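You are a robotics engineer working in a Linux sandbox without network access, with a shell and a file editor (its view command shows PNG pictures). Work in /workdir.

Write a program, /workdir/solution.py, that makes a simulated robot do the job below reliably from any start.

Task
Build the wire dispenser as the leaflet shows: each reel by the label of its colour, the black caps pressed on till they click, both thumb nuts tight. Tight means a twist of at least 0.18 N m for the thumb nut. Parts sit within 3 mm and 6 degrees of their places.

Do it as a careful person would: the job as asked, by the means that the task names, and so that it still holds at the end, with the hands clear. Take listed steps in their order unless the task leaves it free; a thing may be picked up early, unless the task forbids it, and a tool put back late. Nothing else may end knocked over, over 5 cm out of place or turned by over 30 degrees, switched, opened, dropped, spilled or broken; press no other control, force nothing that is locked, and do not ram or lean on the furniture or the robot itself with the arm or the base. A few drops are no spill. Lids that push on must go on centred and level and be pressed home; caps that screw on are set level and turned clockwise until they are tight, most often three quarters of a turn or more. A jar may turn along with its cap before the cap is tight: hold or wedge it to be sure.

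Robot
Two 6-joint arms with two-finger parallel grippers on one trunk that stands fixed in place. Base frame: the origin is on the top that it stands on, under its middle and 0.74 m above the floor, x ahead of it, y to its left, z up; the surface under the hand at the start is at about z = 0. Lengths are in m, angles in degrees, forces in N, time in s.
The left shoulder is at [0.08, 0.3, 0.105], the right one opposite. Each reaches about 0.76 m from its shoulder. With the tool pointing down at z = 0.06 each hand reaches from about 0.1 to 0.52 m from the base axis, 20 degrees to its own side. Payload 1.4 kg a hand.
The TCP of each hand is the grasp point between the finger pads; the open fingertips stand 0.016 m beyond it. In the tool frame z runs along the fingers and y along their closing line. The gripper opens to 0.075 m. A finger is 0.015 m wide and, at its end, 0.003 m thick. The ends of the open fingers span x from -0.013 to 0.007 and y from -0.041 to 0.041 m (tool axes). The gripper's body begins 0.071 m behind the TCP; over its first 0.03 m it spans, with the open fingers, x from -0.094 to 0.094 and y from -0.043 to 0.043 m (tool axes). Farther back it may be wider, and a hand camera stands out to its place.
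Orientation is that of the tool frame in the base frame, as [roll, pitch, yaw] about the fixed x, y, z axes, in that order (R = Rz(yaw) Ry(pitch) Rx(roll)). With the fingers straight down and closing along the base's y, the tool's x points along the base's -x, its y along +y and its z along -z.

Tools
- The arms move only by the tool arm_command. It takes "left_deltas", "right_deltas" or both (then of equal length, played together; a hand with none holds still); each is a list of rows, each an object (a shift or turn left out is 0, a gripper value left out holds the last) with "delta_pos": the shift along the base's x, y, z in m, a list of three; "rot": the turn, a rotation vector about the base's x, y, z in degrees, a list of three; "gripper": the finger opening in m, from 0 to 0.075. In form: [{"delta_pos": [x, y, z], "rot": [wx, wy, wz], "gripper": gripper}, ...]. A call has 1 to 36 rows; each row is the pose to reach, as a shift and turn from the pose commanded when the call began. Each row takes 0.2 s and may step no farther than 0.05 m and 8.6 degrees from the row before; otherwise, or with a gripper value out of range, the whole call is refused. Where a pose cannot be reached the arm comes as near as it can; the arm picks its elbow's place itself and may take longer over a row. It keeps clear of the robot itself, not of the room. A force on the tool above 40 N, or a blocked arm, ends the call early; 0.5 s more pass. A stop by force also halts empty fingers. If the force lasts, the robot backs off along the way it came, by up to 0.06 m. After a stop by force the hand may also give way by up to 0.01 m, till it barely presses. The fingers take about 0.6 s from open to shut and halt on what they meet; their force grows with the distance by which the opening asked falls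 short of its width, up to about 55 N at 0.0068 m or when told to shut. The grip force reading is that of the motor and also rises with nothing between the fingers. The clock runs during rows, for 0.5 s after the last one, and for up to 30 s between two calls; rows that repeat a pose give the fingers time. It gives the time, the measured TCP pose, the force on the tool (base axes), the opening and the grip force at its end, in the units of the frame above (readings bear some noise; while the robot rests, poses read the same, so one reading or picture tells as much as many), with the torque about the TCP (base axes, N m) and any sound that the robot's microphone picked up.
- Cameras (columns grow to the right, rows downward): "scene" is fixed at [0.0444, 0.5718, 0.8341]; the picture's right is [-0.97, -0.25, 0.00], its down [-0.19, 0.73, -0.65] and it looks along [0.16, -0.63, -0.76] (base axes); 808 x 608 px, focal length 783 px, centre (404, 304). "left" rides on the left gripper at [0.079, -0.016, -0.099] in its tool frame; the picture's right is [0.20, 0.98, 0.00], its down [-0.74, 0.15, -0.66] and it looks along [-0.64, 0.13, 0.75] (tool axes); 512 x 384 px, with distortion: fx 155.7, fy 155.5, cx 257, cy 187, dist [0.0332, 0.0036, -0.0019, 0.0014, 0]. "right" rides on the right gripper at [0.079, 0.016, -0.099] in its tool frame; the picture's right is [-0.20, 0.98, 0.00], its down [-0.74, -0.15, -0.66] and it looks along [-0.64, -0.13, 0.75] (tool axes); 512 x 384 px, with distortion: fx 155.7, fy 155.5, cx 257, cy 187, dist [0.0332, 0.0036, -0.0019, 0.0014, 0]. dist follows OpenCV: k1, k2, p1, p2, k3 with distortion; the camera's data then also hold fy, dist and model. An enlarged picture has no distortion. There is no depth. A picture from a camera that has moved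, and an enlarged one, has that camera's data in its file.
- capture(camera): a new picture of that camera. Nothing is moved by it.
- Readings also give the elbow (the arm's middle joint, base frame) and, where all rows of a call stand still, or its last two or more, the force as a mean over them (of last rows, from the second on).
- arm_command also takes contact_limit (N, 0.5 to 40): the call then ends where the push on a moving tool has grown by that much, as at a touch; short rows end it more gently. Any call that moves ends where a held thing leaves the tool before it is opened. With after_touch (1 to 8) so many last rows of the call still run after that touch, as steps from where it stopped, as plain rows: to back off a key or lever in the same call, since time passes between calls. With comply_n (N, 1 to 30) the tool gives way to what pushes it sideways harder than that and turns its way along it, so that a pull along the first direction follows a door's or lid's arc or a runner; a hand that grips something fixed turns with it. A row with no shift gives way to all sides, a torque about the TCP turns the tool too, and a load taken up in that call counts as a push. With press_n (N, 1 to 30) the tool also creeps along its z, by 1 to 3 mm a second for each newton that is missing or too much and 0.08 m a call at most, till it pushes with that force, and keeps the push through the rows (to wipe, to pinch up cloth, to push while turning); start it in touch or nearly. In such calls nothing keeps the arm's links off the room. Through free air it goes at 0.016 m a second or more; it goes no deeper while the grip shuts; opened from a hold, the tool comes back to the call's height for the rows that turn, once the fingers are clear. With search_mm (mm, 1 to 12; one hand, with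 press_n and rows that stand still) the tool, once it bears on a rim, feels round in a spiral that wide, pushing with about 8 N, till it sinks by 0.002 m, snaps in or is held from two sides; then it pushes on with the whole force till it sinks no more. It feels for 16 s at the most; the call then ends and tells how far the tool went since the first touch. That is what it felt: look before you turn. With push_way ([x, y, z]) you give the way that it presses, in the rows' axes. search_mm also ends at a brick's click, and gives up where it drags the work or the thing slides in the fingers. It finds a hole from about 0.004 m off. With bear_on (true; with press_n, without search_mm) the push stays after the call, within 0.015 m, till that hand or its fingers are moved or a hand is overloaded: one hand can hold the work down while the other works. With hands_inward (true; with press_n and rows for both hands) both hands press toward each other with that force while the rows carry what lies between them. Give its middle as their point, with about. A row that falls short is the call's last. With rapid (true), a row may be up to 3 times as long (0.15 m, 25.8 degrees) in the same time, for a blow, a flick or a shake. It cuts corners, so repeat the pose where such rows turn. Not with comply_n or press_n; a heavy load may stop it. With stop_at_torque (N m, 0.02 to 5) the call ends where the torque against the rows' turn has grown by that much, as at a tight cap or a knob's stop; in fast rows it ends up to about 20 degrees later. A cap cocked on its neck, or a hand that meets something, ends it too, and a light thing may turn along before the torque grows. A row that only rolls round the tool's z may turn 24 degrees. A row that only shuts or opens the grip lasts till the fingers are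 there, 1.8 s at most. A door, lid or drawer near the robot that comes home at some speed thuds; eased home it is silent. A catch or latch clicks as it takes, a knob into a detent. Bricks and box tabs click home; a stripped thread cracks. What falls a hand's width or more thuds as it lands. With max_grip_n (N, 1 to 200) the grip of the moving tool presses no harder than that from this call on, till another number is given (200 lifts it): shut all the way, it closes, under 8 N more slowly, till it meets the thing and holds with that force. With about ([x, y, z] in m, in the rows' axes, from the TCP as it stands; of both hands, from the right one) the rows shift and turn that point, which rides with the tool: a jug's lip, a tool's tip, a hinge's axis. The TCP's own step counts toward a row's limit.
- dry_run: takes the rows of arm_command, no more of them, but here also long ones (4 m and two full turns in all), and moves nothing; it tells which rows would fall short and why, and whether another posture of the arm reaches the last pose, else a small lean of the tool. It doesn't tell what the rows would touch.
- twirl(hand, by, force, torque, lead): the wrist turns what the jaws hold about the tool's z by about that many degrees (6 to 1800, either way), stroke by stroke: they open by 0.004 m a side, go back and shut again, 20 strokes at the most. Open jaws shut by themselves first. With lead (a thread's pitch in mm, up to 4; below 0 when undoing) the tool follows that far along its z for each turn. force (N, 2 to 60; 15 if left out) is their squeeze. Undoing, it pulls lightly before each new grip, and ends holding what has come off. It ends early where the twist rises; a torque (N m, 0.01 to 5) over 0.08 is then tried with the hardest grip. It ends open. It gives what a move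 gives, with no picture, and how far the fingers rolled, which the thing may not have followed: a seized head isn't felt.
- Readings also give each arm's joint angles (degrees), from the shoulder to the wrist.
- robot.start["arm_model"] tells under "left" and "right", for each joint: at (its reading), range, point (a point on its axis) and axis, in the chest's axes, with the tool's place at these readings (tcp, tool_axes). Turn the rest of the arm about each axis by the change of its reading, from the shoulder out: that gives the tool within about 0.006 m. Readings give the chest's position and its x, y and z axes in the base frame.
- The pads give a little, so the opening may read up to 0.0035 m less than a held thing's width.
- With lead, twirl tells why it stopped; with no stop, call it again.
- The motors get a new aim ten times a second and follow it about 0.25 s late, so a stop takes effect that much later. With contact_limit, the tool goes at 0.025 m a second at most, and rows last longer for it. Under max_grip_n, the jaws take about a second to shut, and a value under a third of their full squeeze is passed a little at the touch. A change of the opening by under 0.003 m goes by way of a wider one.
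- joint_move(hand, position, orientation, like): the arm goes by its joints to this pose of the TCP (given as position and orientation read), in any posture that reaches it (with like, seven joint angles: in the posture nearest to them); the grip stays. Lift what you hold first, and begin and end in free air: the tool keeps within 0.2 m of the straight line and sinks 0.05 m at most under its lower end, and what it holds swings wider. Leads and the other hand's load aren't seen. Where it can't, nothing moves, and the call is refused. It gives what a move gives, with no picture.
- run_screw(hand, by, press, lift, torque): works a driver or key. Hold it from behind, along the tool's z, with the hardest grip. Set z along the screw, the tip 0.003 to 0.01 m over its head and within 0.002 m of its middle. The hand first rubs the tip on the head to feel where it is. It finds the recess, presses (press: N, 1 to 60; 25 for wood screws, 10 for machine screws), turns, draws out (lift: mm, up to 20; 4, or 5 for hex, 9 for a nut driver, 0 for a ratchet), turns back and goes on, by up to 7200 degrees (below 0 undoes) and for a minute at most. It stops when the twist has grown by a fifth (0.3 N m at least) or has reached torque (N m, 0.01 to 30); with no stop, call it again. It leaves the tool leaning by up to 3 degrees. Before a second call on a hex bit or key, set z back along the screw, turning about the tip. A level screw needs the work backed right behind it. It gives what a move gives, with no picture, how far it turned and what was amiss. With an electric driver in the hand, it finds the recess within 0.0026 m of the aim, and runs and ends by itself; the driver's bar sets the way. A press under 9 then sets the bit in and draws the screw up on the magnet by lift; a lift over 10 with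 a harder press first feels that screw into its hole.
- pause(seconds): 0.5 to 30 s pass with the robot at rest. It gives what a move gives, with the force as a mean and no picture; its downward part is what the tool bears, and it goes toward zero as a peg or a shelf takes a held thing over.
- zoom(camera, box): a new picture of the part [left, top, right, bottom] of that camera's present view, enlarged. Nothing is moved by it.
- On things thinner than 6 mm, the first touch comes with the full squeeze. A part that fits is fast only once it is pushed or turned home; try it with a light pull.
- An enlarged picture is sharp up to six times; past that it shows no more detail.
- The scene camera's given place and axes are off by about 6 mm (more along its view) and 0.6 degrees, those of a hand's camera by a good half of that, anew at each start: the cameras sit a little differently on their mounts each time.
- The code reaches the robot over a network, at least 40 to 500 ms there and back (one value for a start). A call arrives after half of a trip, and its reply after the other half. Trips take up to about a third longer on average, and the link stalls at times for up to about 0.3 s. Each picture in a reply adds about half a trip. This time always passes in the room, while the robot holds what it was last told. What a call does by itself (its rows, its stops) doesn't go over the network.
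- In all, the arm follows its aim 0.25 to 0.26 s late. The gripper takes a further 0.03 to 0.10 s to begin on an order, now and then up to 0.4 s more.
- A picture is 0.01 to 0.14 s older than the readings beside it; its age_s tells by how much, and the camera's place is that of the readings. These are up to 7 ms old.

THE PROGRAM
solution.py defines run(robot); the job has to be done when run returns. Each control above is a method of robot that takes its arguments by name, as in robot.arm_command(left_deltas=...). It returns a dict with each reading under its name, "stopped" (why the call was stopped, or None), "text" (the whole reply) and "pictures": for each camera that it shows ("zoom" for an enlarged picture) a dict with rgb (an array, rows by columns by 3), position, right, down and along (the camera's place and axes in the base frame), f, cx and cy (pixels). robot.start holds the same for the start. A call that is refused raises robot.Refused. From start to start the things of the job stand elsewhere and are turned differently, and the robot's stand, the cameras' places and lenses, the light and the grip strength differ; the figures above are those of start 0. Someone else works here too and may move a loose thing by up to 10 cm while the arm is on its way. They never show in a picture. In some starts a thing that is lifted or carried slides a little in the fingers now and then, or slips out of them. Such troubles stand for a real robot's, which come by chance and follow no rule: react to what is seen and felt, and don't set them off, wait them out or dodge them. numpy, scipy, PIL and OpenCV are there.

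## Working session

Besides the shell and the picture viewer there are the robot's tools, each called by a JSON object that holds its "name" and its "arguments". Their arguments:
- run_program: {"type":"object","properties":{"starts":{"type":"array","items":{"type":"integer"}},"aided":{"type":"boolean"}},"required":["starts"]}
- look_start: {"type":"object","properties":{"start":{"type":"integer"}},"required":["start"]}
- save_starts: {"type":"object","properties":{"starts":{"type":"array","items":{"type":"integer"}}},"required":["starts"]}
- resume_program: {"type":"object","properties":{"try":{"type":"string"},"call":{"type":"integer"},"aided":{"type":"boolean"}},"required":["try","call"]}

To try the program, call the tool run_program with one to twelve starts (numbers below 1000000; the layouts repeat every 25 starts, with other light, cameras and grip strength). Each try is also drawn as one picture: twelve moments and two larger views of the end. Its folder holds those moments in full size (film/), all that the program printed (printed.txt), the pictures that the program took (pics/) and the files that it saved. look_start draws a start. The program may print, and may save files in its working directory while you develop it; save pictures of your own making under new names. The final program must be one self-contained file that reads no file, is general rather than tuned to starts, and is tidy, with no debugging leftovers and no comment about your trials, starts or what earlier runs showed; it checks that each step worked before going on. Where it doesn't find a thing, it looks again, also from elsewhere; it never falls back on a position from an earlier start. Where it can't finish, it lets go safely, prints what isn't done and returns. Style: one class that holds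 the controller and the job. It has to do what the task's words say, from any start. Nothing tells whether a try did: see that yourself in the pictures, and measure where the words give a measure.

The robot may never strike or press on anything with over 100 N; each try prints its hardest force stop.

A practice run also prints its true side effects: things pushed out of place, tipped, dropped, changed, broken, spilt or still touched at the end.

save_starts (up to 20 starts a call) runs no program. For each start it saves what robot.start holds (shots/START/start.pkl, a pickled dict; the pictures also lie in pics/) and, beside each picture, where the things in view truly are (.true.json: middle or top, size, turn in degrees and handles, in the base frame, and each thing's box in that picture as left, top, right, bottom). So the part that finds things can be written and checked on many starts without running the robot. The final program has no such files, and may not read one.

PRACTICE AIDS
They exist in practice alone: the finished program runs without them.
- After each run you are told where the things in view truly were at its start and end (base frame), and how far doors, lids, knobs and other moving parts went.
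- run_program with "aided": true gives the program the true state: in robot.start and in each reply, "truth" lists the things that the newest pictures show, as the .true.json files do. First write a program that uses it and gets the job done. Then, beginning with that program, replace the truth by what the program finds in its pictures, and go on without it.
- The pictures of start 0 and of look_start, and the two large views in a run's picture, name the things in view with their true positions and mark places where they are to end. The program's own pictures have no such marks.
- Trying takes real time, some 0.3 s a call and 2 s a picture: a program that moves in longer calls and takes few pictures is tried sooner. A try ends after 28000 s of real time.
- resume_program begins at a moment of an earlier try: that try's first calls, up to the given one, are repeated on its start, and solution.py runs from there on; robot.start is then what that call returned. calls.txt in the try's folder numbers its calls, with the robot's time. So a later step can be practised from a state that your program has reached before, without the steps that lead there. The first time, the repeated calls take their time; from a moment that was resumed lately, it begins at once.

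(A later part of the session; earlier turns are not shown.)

```bash
cd /workdir; cat src/e_job.py
```

```text
    # ------------------------------------------------------------ the map of the table

    def note_bare_table(self, camera, view):
        eye = view.pose[:3, 3]
        steep = np.linalg.norm(MAP[..., :2] - eye[:2], axis=-1) < 1.7 * eye[2]
        bare = (likeness(BARE_TABLE, top_view(view, MAP), self.tables[camera]) > 0.6) & steep
        self.bare |= cv2.morphologyEx(bare.astype(np.uint8), cv2.MORPH_OPEN, np.ones((3, 3))) > 0

    def over_base(self, points, margin=0.0):
        return (np.abs(place(np.linalg.inv(self.base), points)[..., :2]) < np.add(BASE_HALF, margin)).all(-1)

    def relief(self):
        """How high the dispenser, as far as it is built, stands on each cell of the map."""
        relief = self.over_base(MAP, 0.003) * self.base[2, 3]
        for points, radius, top in ((SPINDLES, 0.006, SPINDLE_TOP), (PINS, 0.004, PIN_TOP), (STUDS, 0.008, COLLAR_TOP), (STUDS, 0.004, STUD_TOP)):
            for point in place(self.base, [(x, y, top) for x, y in points]):
                relief[np.linalg.norm(MAP[..., :2] - point[:2], axis=-1) < radius] = point[2]
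        return np.max([relief] + [covers(part.kind, part.pose, MAP, 0.001) * top_of(part) for part in self.fitted], 0)

    def heights(self, ignored=None):
        """How high things may stand on each cell of the map, leaving out one part."""
        heights = np.where(self.bare, 0.0, 0.03)
        rise = np.zeros(MAP.shape[1])
        for row in np.flatnonzero(MAP[:, 0, 0] > self.base[0, 3] + 0.135):      # a leaflet leans there
            rise = np.where(self.bare[row], 0, rise + 1.9 * MAP_STEP)
            heights[row] = np.maximum(heights[row], np.minimum(rise, 0.25))
        heights[self.over_base(MAP, 0.003)] = 0
        for part in self.loose:
            if part.score > 0.75 and part is not ignored:
                heights = np.maximum(heights, covers(part.kind, part.pose, MAP, 0.001) * top_of(part))
        if ignored is not None:
            heights[covers(ignored.kind, ignored.pose, MAP, 0.008) & ~self.over_base(MAP)] = 0
        return np.maximum(heights, self.relief()).astype(np.float32)

    def crowding(self, ignored=None):
        """A function that tells how badly points of the hand would run into things, or graze them."""
        heights = self.heights(ignored)
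        layers = [(weight, cv2.dilate(heights, cv2.getStructuringElement(cv2.MORPH_ELLIPSE, (size, size))))
                  for weight, size in ((60, 3), (6, 7), (2, 11))]

        def cost(points):
            cells = np.clip(np.round((points - MAP[0, 0])[:, :2] / MAP_STEP), 0, np.subtract(heights.shape, 1)).astype(int)
            return sum(weight * np.linalg.norm(np.clip(layer[cells[:, 0], cells[:, 1]] - points[:, 2], 0, 0.015)) for weight, layer in layers)

        return cost

    def spot(self, camera, view, kind, centre, half):
        """The parts of one kind that a view shows loose: flat on the table or, after a fall, anyhow."""
        floors, relief, found, table = {0.0, kind.rest, BASE_TOP}, None, [], self.tables[camera]
        if kind.name in self.fallen and self.over_base(np.r_[centre[:2], 0], max(half)):
            floors, relief = floors | {round(top_of(part), 3) for part in self.fitted if part.kind.radius > 0.015}, self.relief()
        for floor in floors:
            for part in spot_parts(view, table, kind, centre, half, floor, 0.003 if kind.length else 0.002):
                if floor > BASE_TOP:
                    rests = abs(relief[covers(kind, part.pose, MAP, -0.003)].max(initial=0) - floor) < 0.002
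                else:
                    rests = self.over_base(part.pose[:3, 3]) == (floor == BASE_TOP)
                found += [part] if rests else []
        if kind.name in self.fallen and kind.wide:
            grid = ground_grid(centre, np.add(half, kind.radius), 0.024, 0.002)
            middles = spot_patches(view, table, kind, grid, self.shows_fitted(view, kind, grid))
            fits = [locate_leaning(view, table, kind, middle) for middle in middles if self.clear_of_robot(middle)]
            found += [loose_part(fit.kind, fit.pose, 2 * fit.share - 1) for fit in fits if fit.share > 0.72 and fit.kind.pitch > 8]
        return sorted((part for part in found if self.could_be_loose(view, part)), key=lambda part: -part.score)

    def clear_of_robot(self, point):
        return all(distance_of(arm, point) > 0.12 for arm in self.arms.values())

    def shows_fitted(self, view, kind, points):
        """At which points the view shows a part of this kind that is already in its place."""
        eye, shown = view.pose[:3, 3], np.zeros(points.shape[:-1], bool)
        for done in (done for done in self.fitted if done.kind.name == kind.name):
            shown |= covers(done.kind, done.pose, eye + (points - eye) * (done.pose[2, 3] + done.kind.middle - eye[2]) / (points - eye)[..., 2:], 0.003)
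        return shown

    def could_be_loose(self, view, part):
        sunk = self.over_base(part.pose[:3, 3], -0.01) and part.pose[2, 3] < BASE_TOP - 0.009
        return not sunk and not self.shows_fitted(view, part.kind, place(part.pose, UP * part.kind.middle))

    def remember(self, parts):
        for part in parts:
            twins = [known for known in self.loose if known.kind.name == part.kind.name and covers(part.kind, known.pose, part.pose[:3, 3], 0.005)]
            if all(part.score > twin.score for twin in twins):
                self.loose = [known for known in self.loose if not any(known is twin for twin in twins)] + [part]

    def forget(self, part):
        self.loose = [known for known in self.loose if known is not part]

    def scan_tile(self, camera, tile, kinds):
        view = self.look(camera, box_corners(frame((*tile, 0)), np.add(TILE_HALF, max(extent(kind)[0] for kind in kinds) + 0.005), 0.03))
        self.note_bare_table(camera, view)
        for kind in kinds:
            parts = self.spot(camera, view, kind, tile, TILE_HALF)
            for part in parts:
                part.score -= 0.2 * sum(decoy.kind.name == kind.name and covers(kind, decoy.pose, part.pose[:3, 3], 0.005) for decoy in self.decoys)
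            self.remember(parts)

    def survey(self):
        """Lists the loose parts afresh with the scene camera."""
        for hand in HANDS:
            self.park(hand)
        self.loose = []
        if self.tables["scene"] is not None:
            for tile in TILES:
                self.scan_tile("scene", tile, KINDS)
        trace("survey", *[f"\n   {kind.name}: " + " ".join(f"{p.score:.2f}@{p.pose[0, 3]:.3f},{p.pose[1, 3]:.3f}" for p in sorted(self.loose, key=lambda p: -p.score) if p.kind is kind and p.score > 0.55) for kind in KINDS])

    def note_fall(self, kind):
        self.fallen.add(kind.name)
        self.survey()

    def search(self, kind):
        """Looks ever more widely for a kind of part; after each look it yields the score that will then do."""
        yield 0.78
        for least in (0.62, 0.45):
            self.survey()
            yield least
            for hand in HANDS if kind.name in self.fallen else ():
                for pose in self.calibration_poses(hand)[:3]:
                    self.travel(hand, pose, FULL_OPENING)
                    self.scan_tile(hand, self.base[:2, 3], [kind])
                    yield least
            for tile in sorted(TILES, key=lambda tile: self.bare[(np.abs(MAP[..., :2] - tile) < TILE_HALF).all(-1)].mean() + (tile[0] > 0.5)):
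                self.scan_tile(self.look_over(np.array(tile)), tile, [kind])
                yield least

    def likeliest(self, kind, least):
        parts = [part for part in self.loose if part.kind.name == kind.name and part.score > least]
        return [part for part in parts if part.score > min(max(other.score for other in parts) - 0.1, 0.78)]

    # ------------------------------------------------------------ planning

    def grasps_at(self, kind, pose, points, crowding):
        """Ways to have a part between the fingers at this pose, each with a cost for these points of the hand."""
        grasps = []
        for hand, lean in itertools.product(HANDS, LEANS):
            if distance_of(self.arms[hand], pose[:3, 3]) > 0.52 + 0.004 * lean:
                continue
            azimuth = azimuth_of(self.arms[hand], pose[:3, 3])
            for swing in wrapped(yaw_of(pose) + np.array([0, 180]) - azimuth) if kind.length else np.arange(-105, 106, 15):
                tool = grasp_pose(kind, pose[:3, 3], azimuth + swing, lean)
                cost = crowding(place(tool, points)) + ((lean - 8) / 50) ** 2 + (swing / 220) ** 2
                grasps.append(SimpleNamespace(hand=hand, lean=lean, swing=swing, heading=azimuth + swing, pose=tool, cost=cost))
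        return sorted(grasps, key=lambda grasp: grasp.cost)

    def placings(self, step):
        """For each hand and lean that can do a step, the best way to hold the part on its seat."""
        best, kind, seat = {}, step.kind, self.base @ step.seat
        for grasp in self.grasps_at(kind, seat, hand_points(2 * kind.radius + 0.004), self.crowding()):
            arm, poses = self.arms[grasp.hand], [raised(grasp.pose, up) for up in (step.rise + 0.018, 0)]
            if kind is NUT:
                poses += swept(grasp.pose, seat[:3, 3], -2 * STROKE, 6)
            suits = -20 <= grasp.lean <= 36 if kind is not NUT else grasp.swing == STROKE and abs(grasp.lean) <= 20
            if suits and (grasp.hand, grasp.lean) not in best and all(
                    reaches(arm, outwards(arm, pose, 0.006)) and clearance(arm, pose, kind.opening) > 0.012 for pose in poses):
                best[grasp.hand, grasp.lean] = grasp
        if not best:
            raise RuntimeError(f"the place of the {kind.name} is out of reach")
        least = min(grasp.cost for grasp in best.values())
        return {key: grasp for key, grasp in best.items() if grasp.cost < least + 0.6}

    def approach(self, hand, kind, pose):
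        """Where the hand looks at a part from, and where it then starts down on it."""
        arm, low = self.arms[hand], raised(pose, kind.height - kind.tip_height + 0.005)
        highs = [outwards(arm, raised(low, 0.036 - min(kind.height, 0.02)), out / 100) for out in (0, 1, -1, 2, -2, 3, -3, 4, 6)]
        return next((high for high in highs if clearance(arm, raised(high, 0.006), kind.opening) > 0.012), highs[-1]), low

    def plan_grasp(self, part, placings, near_hand=None):
        """The best grasp that the robot can take.  Setting the part down again costs more, as does changing hands."""
        kind, best, least = part.kind, None, min(placing.cost for placing in placings.values())
        grasps = self.grasps_at(kind, part.pose, np.vstack([hand_points(kind.opening), LINE_OF_SIGHT]), self.crowding(part))
        for grasp in grasps:
            placing = placings.get((grasp.hand, grasp.lean))
            grasp.cost += (0.8 if placing is None else placing.cost - least) + 0.25 * (near_hand not in (None, grasp.hand))
            grasp.cost += 0.3 * sum(failed.hand == grasp.hand and abs(wrapped(failed.heading - grasp.heading, 180)) < 25 for failed in part.failures)
        for grasp in sorted(grasps, key=lambda grasp: grasp.cost):
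            if best is not None and grasp.cost > best.cost:
                break
            arm = self.arms[grasp.hand]
            room = min(clearance(arm, raised(grasp.pose, up), kind.opening) for up in (0, kind.height + 0.008))
            if room > -0.008 and reaches(arm, self.approach(grasp.hand, kind, grasp.pose)[0]):
                grasp.cost += 130 * max(0.014 - room, 0)
                best = grasp if best is None or grasp.cost < best.cost else best
        return best

    # ------------------------------------------------------------ picking up and setting down

    def measure_loose(self, hand, part):
        """Fits a loose part in a close view and notes how it lies; tells whether it is really there."""
        view = self.look(hand, box_corners(part.pose, extent(part.kind) + 0.008, part.kind.height))
        fit = recognise(view, self.tables[hand], part, part.kind.name in self.fallen)
        trace("loose", fit.kind.name, round(fit.share, 2), (fit.pose[:3, 3] * 1000).round(1), ((fit.pose - part.pose)[:3, 3] * 1000).round(1), f"pitch {fit.kind.pitch:.0f}" if fit.kind.pitch else "up" if fit.kind is UPRIGHT[fit.kind.name] else "inverted", round(yaw_of(fit.pose), 1))
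        if fit.share < 0.55 or not self.could_be_loose(view, fit):
            return False
        part.kind, part.pose, part.score = fit.kind, fit.pose, 1.0
        return True

    def relocate(self, hand, part):
        """Finds the part under the hand camera, where it was or nearby; tells whether that worked."""
        view, where = self.look(hand), part.pose[:3, 3]
        self.note_bare_table(hand, view)
        others = [known for known in self.loose if known.kind.name == part.kind.name and known is not part and known.score > 0.78]
        seen = self.spot(hand, view, UPRIGHT[part.kind.name], where, (0.11, 0.11))
        seen = [new for new in seen if not any(covers(part.kind, other.pose, new.pose[:3, 3], 0.003) for other in others)]
        for new in sorted(seen, key=lambda new: 2 * min(np.linalg.norm(new.pose[:2, 3] - where[:2]), 0.05) - new.score)[:2]:
            if self.measure_loose(hand, new):
                part.kind, part.pose, part.score = new.kind, new.pose, new.score
                return True
        return False

    def pick_up(self, parts, placings):
        """One try at picking up one of these parts, first of all one that lies on the base."""
        plans = [(part, self.plan_grasp(part, placings)) for part in parts]
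        part, grasp = min(plans, key=lambda plan: np.inf if plan[1] is None else plan[1].cost - 9 * self.over_base(plan[0].pose[:3, 3]))
        for _ in range(3):
            if grasp is None:
                break
            trace("pick", part.kind.name, part.pose[:3, 3].round(3), grasp.hand, round(grasp.heading), grasp.lean, round(grasp.cost, 2), "direct" if (grasp.hand, grasp.lean) in placings else "relay")
            expected = part.pose
            self.travel(grasp.hand, self.approach(grasp.hand, part.kind, grasp.pose)[0], part.kind.opening)
            if not self.relocate(grasp.hand, part):
                break
            earlier, grasp = grasp, self.plan_grasp(part, placings, grasp.hand)
            if grasp is not None and grasp.hand == earlier.hand and np.linalg.norm(part.pose[:2, 3] - expected[:2, 3]) < 0.03:
                return self.take(part, grasp)
        self.forget(part)
        self.decoys.append(part)

    def take(self, part, grasp):
        kind, hand = part.kind, grasp.hand
        high, low = self.approach(hand, kind, grasp.pose)
        self.move(hand, *([high] if angle_between(self.tool(hand), low) > 6 else []), low, stride=0.02, exact=True)
        seen = self.measure_loose(hand, part)
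        turned = part.kind.length and abs(wrapped(yaw_of(part.pose) - grasp.heading, 180)) > 25
        if seen and not turned and same_posture(part.kind, kind) and self.close_on(part, grasp):
< truncated lines 236-289 >
... lean) for lean in leans]
            cost = costs[index] + sum(crowding(place(raised(pose, 0.002), points)) for pose in poses)
            if cost < best[0] and all(clearance(arm, raised(pose, up), kind.opening) > 0.015 for pose in poses for up in (0, 0.04)):
                best = cost, spots[index], heading
        if best[1] is None:
            raise RuntimeError(f"there is no room to set the {kind.name} down")
        trace("aside", np.round(best[0], 2), best[1].round(3), round(best[2]))
        return best[1:]

    def carrying(self, spot, heading, height):
        """The tool pose that has the held part this high over a spot."""
        rotation = tool_rotation(heading, self.held.lean)
        return frame(spot + UP * height - rotation @ self.held.grip[:3, 3], rotation)

    def set_aside(self, hands, swings=(0, -40, 40), leans=()):
        """Carries the held part to free table; returns it as it then lies, or None if it fell."""
        spot, heading = self.free_spot(hands, swings, (self.held.lean, *leans))
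        self.travel(self.held.hand, self.carrying(spot, heading, 0.02))
        if not self.lost_grip():
            self.measure_held()
        return self.set_down(spot, heading)

    def set_down(self, spot, heading):
        held = self.held
        if not self.lost_grip():
            self.move(held.hand, self.carrying(spot, heading, 0.005), stride=0.008)
        if self.lost_grip():
            return None
        self.press(held.hand, 3, 7)
        part = loose_part(held.kind, level_frame(place(self.tool(held.hand), held.grip[:3, 3]) * [1, 1, 0], heading))
        self.remember([part])
        self.let_go(held.kind.height + 0.015)
        return part

    def roll(self, hand, part, heading):
        """Gives a part on free table a quarter turn, far side up; returns it as it then lies, or None."""
        spot = part.pose[:3, 3] * [1, 1, 0]
        self.take(part, SimpleNamespace(hand=hand, lean=ROLL[0], heading=heading, pose=grasp_pose(part.kind, spot, heading, ROLL[0])))
        held = self.held
        if held is None or self.lost_grip():
            return None
        self.measure_held()
        rolled = (UPRIGHT if held.kind.pitch else LYING)[held.kind.name]
        held.grip = held.grip @ frame(UP * held.kind.middle, turn([0, np.pi / 2, 0])) @ frame(-UP * rolled.middle)
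        held.kind, held.lean = rolled, ROLL[1]
        self.move(hand, self.carrying(spot, heading, 0.02), stride=0.015, exact=True)
        return self.set_down(spot, heading)

    def set_upright(self):
        """Takes the held part, which has fallen over, to free table.  There it drops flat or is rolled the right way up."""
        hand, drops_flat = self.held.hand, 0 < self.held.kind.pitch < 70
        part = self.set_aside({hand}) if drops_flat else self.set_aside({hand}, (-75, 75, -90, 90), ROLL)
        for _ in range(0 if drops_flat else 4):
            if part is not None and part.kind is not UPRIGHT[part.kind.name]:
                part = self.roll(hand, part, yaw_of(part.pose))

    def fetch(self, step):
        """Gets the step's part into a hand that can fit it, by way of the table if need be."""
        kind, placings = step.kind, self.placings(step)
        search = self.search(kind)
        least = next(search)
        for _ in range(14):
            while not self.likeliest(kind, least):
                least = next(search, None)
                if least is None:
                    raise RuntimeError(f"no loose {kind.name} was found")
            self.pick_up(self.likeliest(kind, least), placings)
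            if self.held is not None and not self.lost_grip():
                if self.held.kind is not kind:
                    self.set_upright()
                elif (self.held.hand, self.held.lean) in placings:
                    return placings[self.held.hand, self.held.lean]
                else:
                    self.set_aside({hand for hand, _ in placings})
            if self.lost_grip():
                trace("LOST", kind.name)
                self.let_go(0.01)
                self.note_fall(kind)
        raise RuntimeError(f"no {kind.name} could be picked up")

    # ------------------------------------------------------------ fitting

    def measure_held(self):
        """Updates how the held part sits in the fingers; tells whether it was seen well."""
        held, kind = self.held, self.held.kind
        view = self.look(held.hand, box_corners(self.tool(held.hand) @ held.grip, extent(kind) + 0.005, kind.height))
        view.pose = self.arms[held.hand].mount

        def behind_fingers(points):
            return (np.abs(points[:, 1]) > 0.8 * kind.radius) & (points[:, 0] < 0.012) & (points[:, 0] > -0.09)

        fit = locate_part(view, kind, held.grip, [0.003, 0.001, 0.003, 0.015, 0.1, 0.015], behind_fingers)
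        trace("held", round(fit.share, 2), 0, (fit.pose[:3, 3] * 1000).round(1), ((fit.pose - held.grip)[:3, 3] * 1000).round(1), round(angle_between(fit.pose, held.grip), 1))
        if fit.share > 0.5:
            held.grip = fit.pose
        return fit.share > 0.5

    def seen_seat(self, hand, step):
        """The step's seat as the hand camera sees it just now, for the arm's present readings."""
        near = self.base @ frame((min(step.seat[0, 3], 0) / 2 - 0.005, step.seat[1, 3] * 0.8, 0))
        views = [self.look(hand, box_corners(near, (0.035, 0.07), 0)), self.look(hand)]
        fit = self.sight_base(hand, views)
        drift = self.camera_pose(hand) @ np.linalg.inv(views[0].pose)
        return drift @ (self.base if fit is None else fit.pose) @ step.seat

    def sight_seat(self, step):
        """How far the held part's seat lies from it, and the tool pose that would put it there."""
        held = self.held
        self.measure_held()
        seat, tool = self.seen_seat(held.hand, step), self.tool(held.hand)
        part = tool @ held.grip
        upright, error = np.cross(part[:3, 2], seat[:3, 2]), seat[:3, 3] - part[:3, 3]
        if held.kind.length:
            upright = upright + UP * np.radians(wrapped(yaw_of(seat) - yaw_of(part), 180))
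        elif np.linalg.norm(upright) < np.radians(2.5):
            upright = np.zeros(3)
        seated = nudged(tool, np.r_[error, upright], part[:3, 3])
        if not reaches(self.arms[held.hand], raised(seated, step.rise + 0.005)):
            seated = frame(error) @ tool
        trace("line", (error * 1000).round(1), np.degrees(upright).round(1), self.reading[held.hand + "_ft_force"])
        return SimpleNamespace(height=-error[2], aside=np.linalg.norm(error[:2]) + held.kind.length / 2 * abs(upright[2]), pose=seated)

    def line_up(self, step):
        """Brings the held part's hole just over its post."""
        for tries_left in range(5, -1, -1):
            sight = self.sight_seat(step)
            if self.lost_grip() or not tries_left or (sight.aside < 0.0008 and sight.height < step.rise + 0.007):
                return sight
            self.settle(self.held.hand, raised(sight.pose, step.rise + 0.004), 0.0005)

    def press(self, hand, force, rows=6, **options):
        down = self.read_pose(hand)[:3, :3] @ self.tool(hand)[:3, :3].T @ -UP
        return self.call("arm_command", **{hand + "_deltas": [{}] * rows}, press_n=force, push_way=down.tolist(), **options)

    def slide_on(self, step, height):
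        """Pushes the held part down its post, feeling for the way where it catches; tells whether it went."""
        hand = self.held.hand
        self.press(hand, 5, int(np.clip(height / 0.002, 0, 30)) + 5)
        for tries_left in range(2, -1, -1):
            sight = None if self.lost_grip() else self.sight_seat(step)
            home = sight is not None and sight.height < step.slack and sight.aside < step.play
            if home or self.lost_grip() or not tries_left:
                return home
            self.press(hand, 8, search_mm=5)

    def put_on(self, step):
        """Gets the held part on its post, lifting it off again where it will not go; tells whether it went."""
        for _ in range(3):
            sight = None if self.lost_grip() else self.line_up(step)
            if self.lost_grip():
                return False
            if self.slide_on(step, sight.height):
                return True
            self.move(self.held.hand, raised(sight.pose, step.rise + 0.008), stride=0.01)
        return False

    def press_cap(self):
        """Presses the held cap ever harder till it clicks."""
        self.grip(self.held.hand, 0, 200)
        for force in (12, 18, 24):
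            if not self.clicked and not self.lost_grip():
                self.press(self.held.hand, force, 8)

    def screw_on(self, step):
        """Turns the held nut down its stud; tells whether two strokes in a row were stopped by its twist."""
        hand, stops = self.held.hand, 0
        seat = self.seen_seat(hand, step)[:3, 3]
        start = grasp_pose(NUT, seat + UP * 0.001, azimuth_of(self.arms[hand], seat) + STROKE, self.held.lean)
        for _ in range(18):
            self.grip(hand, 0, NUT_GRIP)
            if self.lost_grip():
                break
            reply = self.move(hand, *swept(self.tool(hand), seat, -2 * STROKE, 30), stop_at_torque=NUT_TORQUE)
            stops = stops + 1 if "torque grew" in reply["text"] else 0
            trace("  stroke", round(yaw_of(self.tool(hand))), (place(self.tool(hand), FINGERTIP) - seat).round(4) * 1000, self.reading[hand + "_moment"], self.reading[hand + "_ft_force"], self.opening(hand))
            if stops == 2 or self.lost_grip():
                break
            self.grip(hand, NUT.opening)
            back = (yaw_of(start) - yaw_of(self.tool(hand)) + 20) % 360 - 20
            self.move(hand, *swept(start, seat, -back, int(abs(back) / 7) + 1)[::-1], start)
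            self.settle(hand, start, 0.0015)
        return stops == 2

    def make_fast(self, step):
        """Presses a cap home or tightens a nut; tells whether the part needs no more of that."""
        holding = self.held is not None and not self.lost_grip()
        if step.kind is CAP:
            if holding:
                self.press_cap()
            return self.clicked
        return step.kind is not NUT or (holding and self.screw_on(step))

    def inspect(self, step, placing):
        """The part that is on the step's post, with its height over the seat; None if there is none."""
        kind, hand = step.kind, placing.hand
        for second_look in (False, True):
            if second_look or np.linalg.norm(self.miss(hand, placing.pose)[:2]) > 0.02:
                self.travel(hand, raised(placing.pose, step.rise + 0.02), FULL_OPENING)
            seat = self.seen_seat(hand, step)
            view = self.look(hand, box_corners(seat, extent(kind) + 0.006, kind.height + step.rise * second_look))
            fits = [fit_part([view], kind, raised(seat, up), [0.0005, 0.0005, 0.004, 0.02, 0.02, 0.02])
                    for up in np.arange(0, step.rise + 0.002 if second_look else 0.005, 0.004)]
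            fit = max(fits, key=lambda fit: fit.share)
            trace("seated", kind.name, round(fit.share, 2), ((fit.pose - seat)[:3, 3] * 1000).round(1), np.degrees(fit.step[3:]).round(1))
            if fit.share > 0.55:
                return SimpleNamespace(kind=kind, pose=fit.pose, height=(fit.pose - seat)[2, 3])
        return None

    def finish(self, step, placing):
        """Works the part home and lets go; tells whether it is then seen in its place, or lost."""
        for _ in range(4):
            fast = self.make_fast(step)
            if self.held is not None:
                self.let_go(step.kind.height + 0.012)
            part = self.inspect(step, placing)
            if part is None or (fast and part.height < 0.0024):
                return part is not None
            self.grip(placing.hand, step.kind.opening)
            if self.close_on(part, placing):
                self.slide_on(step, part.height)
        raise RuntimeError(f"the {step.kind.name} will not go home")

    def fit(self, step):
        """Does one step of the leaflet, afresh where the part is lost or will not go on."""
        for _ in range(6):
            placing = self.fetch(step)
            self.clicked = False
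            self.travel(placing.hand, raised(placing.pose, step.rise + 0.01))
            if not self.put_on(step) and not self.lost_grip():
                self.set_aside({placing.hand})
                if self.held is None:
                    continue
            if self.finish(step, placing):
                self.fitted.append(SimpleNamespace(kind=step.kind, pose=self.base @ step.seat))
                return
            trace("LOST", step.kind.name)
            self.note_fall(step.kind)
        raise RuntimeError(f"the {step.kind.name} would not go on")

    # ------------------------------------------------------------ the job

    def steps(self):
        """The leaflet's steps.

        rise is how far the post stands over the seat; slack and play are how far over the seat and
        beside it a part may rest that is on its post but not yet fast.
        """
        def step(kind, point, height, post_top, yaw=0, slack=0.004, play=0.004):
            return SimpleNamespace(kind=kind, seat=level_frame((*point, height), yaw), rise=post_top - height, slack=slack, play=play)

        return ([step(WASHER, point, 0, SPINDLE_TOP) for point in SPINDLES]
                + [step(REELS[colour], point, WASHER.height, SPINDLE_TOP) for colour, point in zip(self.labels, SPINDLES)]
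                + [step(CAP, point, SPINDLE_SHOULDER, SPINDLE_TOP, slack=0.006) for point in SPINDLES]
                + [step(ROLLER, point, 0, PIN_TOP) for point in PINS]
                + [step(GUARD, np.mean(STUDS, 0), COLLAR_TOP, STUD_TOP, yaw=90)]
                + [step(NUT, point, COLLAR_TOP + GUARD.height, STUD_TOP, slack=0.0085, play=0.002) for point in STUDS])

    def build(self):
        self.get_bearings()
        for step in self.steps():
            trace("=====", step.kind.name, step.seat[:2, 3], self.reading["time"])
            self.fit(step)

    def put_away(self):
        """Sets down whatever is still in a hand."""
        if self.held is not None and not self.lost_grip():
            self.set_aside(HANDS)

    def withdraw(self):
        if self.held is not None:
            self.let_go(0.03)
        for hand in HANDS:
            self.park(hand)

    def work(self):
        for stage in (self.build, self.put_away, self.withdraw):
            try:
                stage()
            except (RuntimeError, np.linalg.LinAlgError, self.robot.Refused) as trouble:
                print(f"Stopped: {trouble}.")
        undone = [step.kind.name for step in self.steps()[len(self.fitted):]]
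        print("Not fitted: " + ", ".join(undone) + "." if undone else "The wire dispenser is built.")


def run(robot):
    DispenserBuilder(robot).work()
```

```bash
cd /workdir; sed -n 228,295p src/e_job.py
```

```text
    def take(self, part, grasp):
        kind, hand = part.kind, grasp.hand
        high, low = self.approach(hand, kind, grasp.pose)
        self.move(hand, *([high] if angle_between(self.tool(hand), low) > 6 else []), low, stride=0.02, exact=True)
        seen = self.measure_loose(hand, part)
        turned = part.kind.length and abs(wrapped(yaw_of(part.pose) - grasp.heading, 180)) > 25
        if seen and not turned and same_posture(part.kind, kind) and self.close_on(part, grasp):
            self.forget(part)
        else:
            part.failures.append(grasp)
        self.move(hand, low, high, stride=0.015)

    def close_on(self, part, grasp):
        """Lowers the open fingers round a part and shuts them; tells whether it is now self.held."""
        kind, hand = part.kind, grasp.hand
        heading = grasp.heading + (wrapped(yaw_of(part.pose) - grasp.heading, 180) if kind.length else 0)
        pose = grasp_pose(kind, part.pose[:3, 3], heading, grasp.lean)
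        if self.settle(hand, self.approach(hand, kind, pose)[1], 0.001, 2):
            for _ in range(3):
                self.move(hand, pose, stride=0.008)
                trace("    down", (self.miss(hand, pose) * 1000).round(1))
                if not 0.001 < self.miss(hand, pose)[2] < 0.005:
                    break
        if np.all(np.abs(self.miss(hand, pose)) < [0.004, 0.004, 0.003]):
            grip = np.linalg.inv(self.tool(hand)) @ level_frame(part.pose[:3, 3], heading)
            self.held = SimpleNamespace(kind=kind, hand=hand, lean=grasp.lean, grip=frame((0, -grip[1, 3], 0)) @ grip)
            self.grip(hand, 0)
        trace("take", round(grasp.heading), grasp.lean, self.opening(hand), self.reading[hand + "_ft_force"])
        if self.lost_grip():
            self.held = None
            self.grip(hand, kind.opening)
        return self.held is not None

    def lost_grip(self):
        held = self.held
        return held is not None and not 1.56 * held.kind.radius < self.opening(held.hand) < 2 * held.kind.radius + 0.0015

    def let_go(self, lift):
        """Opens the fingers a little and draws them up off the part."""
        held, self.held = self.held, None
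        self.grip(held.hand, 2 * held.kind.radius + 0.006)
        pose = raised(self.tool(held.hand), lift)
        self.move(held.hand, pose if reaches(self.arms[held.hand], pose) else self.overhead(held.hand, pose, 0), stride=0.012)

    def free_spot(self, hands, swings, leans):
        """A spot of free table and a heading for the held part, with room for these leans of the hand.

        If it can be, the spot is one that one of the given hands reaches with ease.
        """
        kind, arm = self.held.kind, self.arms[self.held.hand]
        crowding, points, best = self.crowding(), hand_points(kind.opening), (np.inf, None, None)
        room = cv2.distanceTransform((self.heights() == 0).astype(np.uint8), cv2.DIST_L2, 5)[::6, ::6].ravel() * MAP_STEP - extent(kind)[0]
        spots = MAP[::6, ::6].reshape(-1, 3)
        strain = np.min([np.abs(distance_of(self.arms[hand], spots) - 0.31) for hand in hands], 0)
        costs = 4 * np.maximum(strain - 0.05, 0) - 12 * np.minimum(room, 0.045) + 0.3 * np.linalg.norm(spots - self.tool(self.held.hand)[:3, 3], axis=1)
        usable = (room > 0.012) & (spots[:, 0] > 0.13) & (spots[:, 0] < 0.5) & (np.abs(spots[:, 1]) < 0.55) & (distance_of(arm, spots) > 0.2)
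        for index, swing in itertools.product(sorted(np.flatnonzero(usable), key=costs.item), swings):
            if costs[index] >= best[0]:
                break
            heading = azimuth_of(arm, spots[index]) + swing
            poses = [grasp_pose(kind, spots[index], heading, lean) for lean in leans]
            cost = costs[index] + sum(crowding(place(raised(pose, 0.002), points)) for pose in poses)
            if cost < best[0] and all(clearance(arm, raised(pose, up), kind.opening) > 0.015 for pose in poses for up in (0, 0.04)):
                best = cost, spots[index], heading
        if best[1] is None:
            raise RuntimeError(f"there is no room to set the {kind.name} down")
        trace("aside", np.round(best[0], 2), best[1].round(3), round(best[2]))
```

```bash
cd /workdir; cat src/c_parts.py
```

```text
# ---------------------------------------------------------------- finding the loose parts

def part_kind(name, profile, rings, shades, contrast, **more):
    """A part's frame lies in the middle of its underside.

    profile holds its corners (radius, height) and rings the circles (x, radius) that show on its
    top, all in millimetres; shades holds the limits of its colour in plain light, glare or shadow.
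    """
    profile = np.array(profile) / 1000
    radius, height = profile.max(0)
    fields = dict(name=name, profile=profile, rings=np.array(rings) / 1000, shades=shades, contrast=contrast,
                  radius=radius, height=height, middle=profile[profile[:, 0] > 0.8 * radius, 1][[0, -1]].mean(),
                  opening=2 * radius + 0.011, length=0.0, rest=0.0, rough=0.0, tip_height=0.002, pad_x=-0.003,
                  bright_bevel=False, pitch=0, wide=bool(radius > 0.018))
    return SimpleNamespace(**{**fields, **more})


def upside_down(kind, profile, rings):
    """The part with its underside up.  A posture is believed if it fits better than upright by its handicap."""
    return part_kind(kind.name, profile, rings, kind.shades, kind.contrast, rough=kind.rough, tip_height=0.0015, handicap=-0.2)


def tipped(kind, pitch):
    """The part as a plain wheel whose axle has tipped this far from upright towards x."""
    thickness, cosine, sine = np.ptp(kind.profile[:, 1]), np.cos(np.radians(pitch)), np.sin(np.radians(pitch))
    middle = kind.radius * sine + thickness / 2 * cosine
    return SimpleNamespace(**{**vars(kind), **dict(
        pitch=pitch, length=2 * kind.radius * cosine + thickness * sine, height=2 * middle, middle=middle, pad_x=-0.003, rough=0.0004,
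        tip_height=max(middle - max(thickness / 2 * cosine - 0.002, 0.0065), 0.0015), handicap=0.02 if kind.rough else 0.3)})


BARE_TABLE = [[(-1.3, 0.6), (-0.11, 0.14), (-0.22, 0.2)]]
ANY_WOOD = [[(-2.2, 0.6), (-0.11, 0.55), (-0.25, 0.28)]]
ANYTHING = [[(-9, 9)] * 3]
WASHER = part_kind("felt washer", [(20, 0.5), (20, 7.5), (19.4, 8)], [(0, 5.75)],
                   [[(-1.4, 0.25), (-0.42, -0.04), (0.24, 0.8)]], (-1, 0, 1), tip_height=0.0015)
CAP = part_kind("black cap", [(11, 0.1), (11, 12), (9, 16)], [(0, 9)],
                [[(-4, -0.2), (-0.45, 0.05), (0.12, 0.9)]], EITHER_WAY, tip_height=0.0035)
ROLLER = part_kind("nylon roller", [(12, 0.4), (12, 13.4), (11.4, 14)], [(0, 3.3)],
                   [[(-0.35, 1.2), (-0.34, -0.02), (0.2, 0.7)]], EITHER_WAY)
NUT = part_kind("thumb nut", [(12.9, 5.1), (12.9, 12.9), (11.9, 14)], [(0, 3.3)],
                [[(-1.2, 2), (-0.25, 0.3), (-3, -0.22)], [(0.1, 2), (-0.4, 0.1), (-3, -0.08)], [(0.25, 2), (-0.4, -0.05), (-3, 0.2)]],
                EITHER_WAY, rough=0.0003, tip_height=0.003, pad_x=-0.001, bright_bevel=True)
GUARD = part_kind("guard", [(17, 0.3), (17, 5.7), (16.7, 6)], [(62, 3.5), (-62, 3.5)],
                  [[(-1.5, 0.2), (0.26, 0.9), (-3, -0.16)], [(-0.6, 0.8), (0.25, 0.9), (-3, 0.15)], [(-0.2, 0.8), (0.14, 0.9), (-3, 0.2)]],
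                  (1, -0.5, -1), length=0.156, rest=0.012, tip_height=0.0003)
REELS = {colour: part_kind(colour + " reel", [(28, 0.4), (28, 29.4), (27.4, 30)], [(0, 6)], shades, CONTRAST[colour]) for colour, shades in (
    ("blue", [[(-2.5, 0.6), (-2, -0.33), (0.75, 3)], [(-0.5, 0.8), (-2, -0.2), (0.62, 3)]]),
    ("green", [[(-2.5, 0.6), (-2, -0.48), (-1, 0.45)], [(-0.3, 0.8), (-2, -0.32), (-1, 0.3)], [(-2.5, -0.3), (-2, -0.34), (-1, 0.1)]]),
    ("red", [[(-2.5, 0.6), (0.52, 3), (0.05, 1)], [(-0.75, 0.8), (0.32, 3), (0.2, 1)]]))}
KINDS = [WASHER, *REELS.values(), CAP, ROLLER, GUARD, NUT]
UPRIGHT = {kind.name: kind for kind in KINDS}
LYING = {kind.name: tipped(kind, 90) for kind in KINDS if kind is not GUARD}
INVERTED = {CAP.name: upside_down(CAP, [(9, 0), (11, 4), (11, 16)], [(0, 11), (0, 4.2)]),
            NUT.name: upside_down(NUT, [(12.9, 1.1), (12.9, 7.9), (11.9, 9), (7, 14)], [(0, 7), (0, 3.3)])}
LABEL_DOWN = {kind.name: upside_down(kind, 1000 * kind.profile, 1000 * kind.rings) for kind in REELS.values()}


def same_posture(kind, other):
    return kind.profile is other.profile and abs(kind.pitch - other.pitch) < 20


def loose_part(kind, pose, score=1.0):
    return SimpleNamespace(kind=kind, pose=pose, score=score, failures=[])


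def top_of(part):
    return part.pose[2, 3] + part.kind.height


def axle_frame(kind):
    return frame(UP * kind.middle, turn([0, np.radians(kind.pitch), 0]))


def extent(kind):
    """Half the part's length and half its width."""
    return np.array([max(kind.length / 2, kind.radius), kind.radius])


def covers(kind, pose, points, margin):
    """Which points lie over the part, or within the margin of it."""
    local = place(np.linalg.inv(pose), points)[..., :2]
    if kind.length:
        return (np.abs(local) < extent(kind) + margin).all(-1)
    return np.linalg.norm(local, axis=-1) < kind.radius + margin


def rim(kind, step):
    if kind.length:
        return rectangle((0, 0, 0), extent(kind), 2 * step)
    return circle((0, 0, 0), kind.radius, max(int(2 * np.pi * kind.radius / step), 16))


def likeness(ranges, colours, table):
    """How well each colour lies within one of these ranges of shade, from 0 to 1."""
    shade, softness = shades(colours, table), np.array([0.3, 0.1, 0.14])
    margins = [np.minimum(shade - low, high - shade) / softness for low, high in np.swapaxes(ranges, 1, 2)]
    return (np.clip(0.5 + np.array(margins), 0, 1).prod(-1).max(0) * np.isfinite(colours[..., 0])).astype(np.float32)


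def spot_parts(view, table, kind, centre, half, floor, step=0.002):
    """Places where a silhouette of the part's shape and colour stands on the floor, best first."""
    pad = int((extent(kind)[0] + 0.012) / step)
    grids = [ground_grid(centre, np.add(half, pad * step), floor + z, step) for z in (0, kind.profile[1, 1])]
    layers = [top_view(view, grid) for grid in grids]
    alike = [likeness(kind.shades, colours, table) for colours in layers]
    ground = BARE_TABLE if floor < BASE_TOP else ANY_WOOD if floor == BASE_TOP else ANYTHING
    bottom, top = ((1 - like) * (0.5 + 0.5 * likeness(ground, colours, table)) for like, colours in zip(alike, layers))
    spots = grids[0][pad:-pad, pad:-pad]
    away = spots[..., :2] - view.pose[:2, 3]

    def at(image, offset):
        row, column = pad + np.round(offset[:2] / step).astype(int)
        return image[row:row + spots.shape[0], column:column + spots.shape[1]]

    scores = []
    yaws = np.arange(0, 180, 3) if kind.length else [0]
    for yaw in yaws if alike[1].max() > 0.5 else []:
        points, outward = (v @ turn(UP * np.radians(yaw)).T for v in rim(kind, 0.006))
        total = 0
        for point, normal in zip(points, outward):
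            inside = at(alike[1], point - 0.0025 * normal) + at(alike[1], point - 0.33 * kind.radius * normal)
            beyond = point + 0.003 * normal
            total += inside / 2 * np.where(away @ normal[:2] > 0, at(top, beyond), at(bottom, beyond))
        scores.append(total / len(points))
    found, best = [], np.max(scores, 0) if scores else np.zeros((1, 1))
    while best.max() > 0.4 and len(found) < 6:
        cell = np.unravel_index(best.argmax(), best.shape)
        near = np.linalg.norm(spots - spots[cell], axis=-1) < max(1.8 * kind.radius, kind.length / 2)
        middle = spots[near & (best > best[cell] - 0.05)].mean(0)
        yaw = yaws[np.argmax([score[cell] for score in scores])]
        found.append(loose_part(kind, level_frame(middle, yaw), best[cell]))
        best[near] = 0
    return found


def spot_patches(view, table, kind, grid, known):
    """The middles of the plainest patches of a part's colour and size, leaving out the grid's known points."""
    cells = kind.radius / np.linalg.norm(grid[0, 1] - grid[0, 0])
    alike = likeness(kind.shades, top_view(view, grid), table) * ~known
    plain, middles = cv2.GaussianBlur(alike, (0, 0), 0.7 * cells) - cv2.GaussianBlur(alike, (0, 0), 1.6 * cells), []
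    while plain.max() > 0.05 and len(middles) < 3:
        near = np.linalg.norm(grid - grid.reshape(-1, 3)[plain.argmax()], axis=-1) < 1.5 * kind.radius
        middles.append(np.average(grid[near], 0, alike[near] + 1e-6))
        plain[near] = 0
    return middles


def flat_curves(kind, eye):
    """The silhouette and the rings of a part that lies flat, as seen from the eye."""
    points, outward = rim(kind, 0.0015)
    corners = points[:, None] + (kind.profile[:, :1] - kind.radius) * outward[:, None] + kind.profile[:, 1:] * UP
    spread = ((corners - eye) * outward[:, None]).sum(-1) / (eye[2] - corners[..., 2])
    curves = [(corners[np.arange(len(points)), spread.argmax(1)], outward, kind.contrast)]
    curves += [(*circle((x, 0, kind.height), radius, max(int(radius * 4000), 16)), EITHER_WAY) for x, radius in kind.rings]
    if kind.bright_bevel:
        near = (outward * (eye - points)).sum(1) > 0
        curves += [(corners[near, -2], outward[near], (0.4, 0.4, 0)), (corners[near, -1], outward[near], (-0.4, -0.4, 0))]
    return curves


def hull_curve(points, eye, count):
    """Evenly spread points on the silhouette of a cloud of points as seen from the eye, and their outward directions."""
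    shadow = (points - eye)[:, :2] / (eye[2] - points[:, 2:])
    order = cv2.convexHull(shadow.astype(np.float32), returnPoints=False).ravel()
    loop = np.c_[points, shadow, np.zeros(len(shadow))][np.r_[order, order[0]]]
    way = np.r_[0, np.linalg.norm(np.diff(loop[:, 3:], axis=0), axis=1).cumsum()]
    loop = np.array([np.interp(np.linspace(0, way[-1], count, endpoint=False), way, column) for column in loop.T]).T
    outward = np.cross(np.roll(loop[:, 3:], -1, 0) - np.roll(loop[:, 3:], 1, 0), UP)
    return loop[:, :3], outward / (np.linalg.norm(outward, axis=1, keepdims=True) + 1e-12)


def wheel_curves(kind, eye):
    """The silhouette and the nearer face of a part that has tipped, with the hole of a wide one, as seen from the eye."""
    axle = axle_frame(kind)
    near = np.copysign(np.ptp(kind.profile[:, 1]) / 2, place(np.linalg.inv(axle), eye)[2])
    face, back, hole = (place(axle, circle((0, 0, z), radius, 60)[0])
                        for z, radius in ((near, kind.radius), (-near, kind.radius), (near, kind.rings[0, 1])))
    curves = [(*hull_curve(np.vstack([face, back]), eye, 60), kind.contrast), (*hull_curve(face, eye, 60), EITHER_WAY)]
    return curves + [(*hull_curve(hole, eye, 30), EITHER_WAY)] * kind.wide


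def part_outline(kind, pose, camera, hidden=None):
    """The part's outline as the camera sees it, less what hidden(points) marks."""
    shape = outline(*(wheel_curves if kind.pitch else flat_curves)(kind, place(np.linalg.inv(pose), camera)))
    keep = slice(None) if hidden is None else ~hidden(place(pose, shape.points))
    return SimpleNamespace(**{name: values[keep] for name, values in vars(shape).items()})


def fit_part(views, kind, guess, doubt, hidden=None, reach=0.003):
    """Fits a part's pose.

    The result's share tells how much of the outline is truly there, and weakest how much of its faintest curve.
    """
    pivot, step = place(guess, (0, 0, kind.height / 2)), np.zeros(6)
    for reaches_out in ((reach, reach, 0.6 * reach), (0.0012, 0.0008, 0.0008)):
        shape = part_outline(kind, nudged(guess, step, pivot), views[0].pose[:3, 3], hidden)
        fit = fit_outline(views, shape, guess, pivot, doubt, reaches_out, step, kind.rough)
        step = fit.step
    fit.kind, fit.share = kind, fit.on_edge.mean()
    fit.weakest = min(fit.on_edge[shape.curve == k].mean() for k in set(shape.curve) if k <= len(kind.rings))
    return fit


def locate_part(view, kind, guess, doubt, hidden=None):
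    """The best fit of a part that may be a centimetre from the guess."""
    fits = []
    offsets = np.minimum(2 * np.array(doubt[:3]), 0.006) * np.vstack([np.zeros(3), -np.eye(3)[::-1], np.eye(3)[::-1]])
    for offset, reach in itertools.product(offsets, (0.003, 0.007)):
        fits.append(fit_part([view], kind, guess @ frame(offset), doubt, hidden, reach))
        if fits[-1].share > 0.85:
            break
    best = max(fits, key=lambda fit: fit.share)
    return max(fit_part([view], kind, best.pose, doubt, hidden, 0.0015), best, key=lambda fit: round(fit.share, 1))


def locate_loose(view, kind, guess):
    """The fit of a part that rests near the guess.  A view from straight above leaves its height much as guessed."""
    ray = view.pose[:3, 3] - guess[:3, 3]
    rise = np.interp(np.linalg.norm(ray[:2]) / ray[2], (0.2, 0.45), (0.0004, 0.004))
    doubt = [0.005, 0.005, rise] + ([0.015, 0.015, 0.05] if kind is GUARD else [1e-4, 1e-4, 0.5 if kind.pitch else 1e-4])
    if kind.pitch:
        starts = [level_frame(guess[:3, 3] + shift * ray * [1, 1, 0] / ray[2], yaw) for shift in (0, 0.008) for yaw in range(0, 180, 15)]
        guess = max((fit_part([view], kind, start, doubt, reach=0.007) for start in starts), key=lambda fit: fit.share).pose
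    return locate_part(view, kind, guess, doubt)


def shows_colour(view, table, kind, axle, radius):
    """Whether a circle round this axle, on the part's nearer face, has the part's colour."""
    near = np.copysign(np.ptp(kind.profile[:, 1]) / 2, place(np.linalg.inv(axle), view.pose[:3, 3])[2])
    return likeness(kind.shades, top_view(view, place(axle, circle((0, 0, near), radius, 30)[0])[None]), table).mean() > 0.5


def locate_leaning(view, table, kind, middle):
    """The fit of a wide part whose middle is near this point, however it has tipped."""
    def fit_from(middle, axle, reach):
        x, y, z = axle * np.copysign(1, axle[2])
        wheel = tipped(kind, np.degrees(np.arctan2(np.hypot(x, y), z)))
        guess = level_frame(middle - UP * wheel.middle, np.degrees(np.arctan2(y, x)))
        fit = fit_part([view], wheel, guess, [0.007, 0.007, 0.01, 0.2, 0.2, 0.2], reach=reach)
        fit.middle, fit.axle = (fit.pose @ axle_frame(wheel))[:3, [3, 2]].T
        return fit

    def best_of(fits, count, reach):
        return [fit_from(fit.middle, fit.axle, reach) for fit in sorted(fits, key=lambda fit: -fit.share)[:count]]

    ray = (middle - view.pose[:3, 3]) / np.linalg.norm(middle - view.pose[:3, 3])
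    axles = np.vstack([circle(UP * rise, 1, count)[0] for rise, count in ((2.7, 5), (0.9, 8), (0.25, 9))])
    fits = best_of([fit_from(middle, axle, 0.007) for axle in axles], 5, 0.005)
    fits += [fit_from(fit.middle, fit.axle - 2 * (fit.axle @ ray) * ray, 0.004) for fit in fits]    # mirror images look much alike
    best, = best_of(best_of(fits, 3, 0.002), 1, 0.001)
    doubtful = abs(best.axle @ ray) < 0.25 and best.weakest < 0.9       # seen edge on, any straight line looks like it
    best.share *= not doubtful and shows_colour(view, table, kind, best.pose @ axle_frame(best.kind), 0.85 * kind.radius)
    best.pose = level_frame(best.middle - UP * best.kind.middle, yaw_of(best.pose))
    return best


def recognise(view, table, part, fallen):
    """The fit of a loose part near where it is believed to be; the fit's kind tells which way up it lies."""
    name = part.kind.name
    best = locate_loose(view, UPRIGHT[name], part.pose)
    if fallen and name in LABEL_DOWN and shows_colour(view, table, best.kind, best.pose @ axle_frame(best.kind), 0.013):
        best.kind = LABEL_DOWN[name]
    for kind in (kinds[name] for kinds in (INVERTED, LYING) if name in kinds):
        needed = max(best.weakest + kind.handicap, 0.7 if kind.pitch else 0.4)
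        if needed < 1:
            fit = locate_loose(view, kind, part.pose)
            best = fit if fit.weakest > needed else best
    if fallen and part.kind.wide and best.share < 0.9:
        fit = locate_leaning(view, table, UPRIGHT[name], place(part.pose, UP * part.kind.middle))
        best = fit if fit.share > max(best.share + 0.1, 0.7) and fit.kind.pitch > 8 else best
    return best
```

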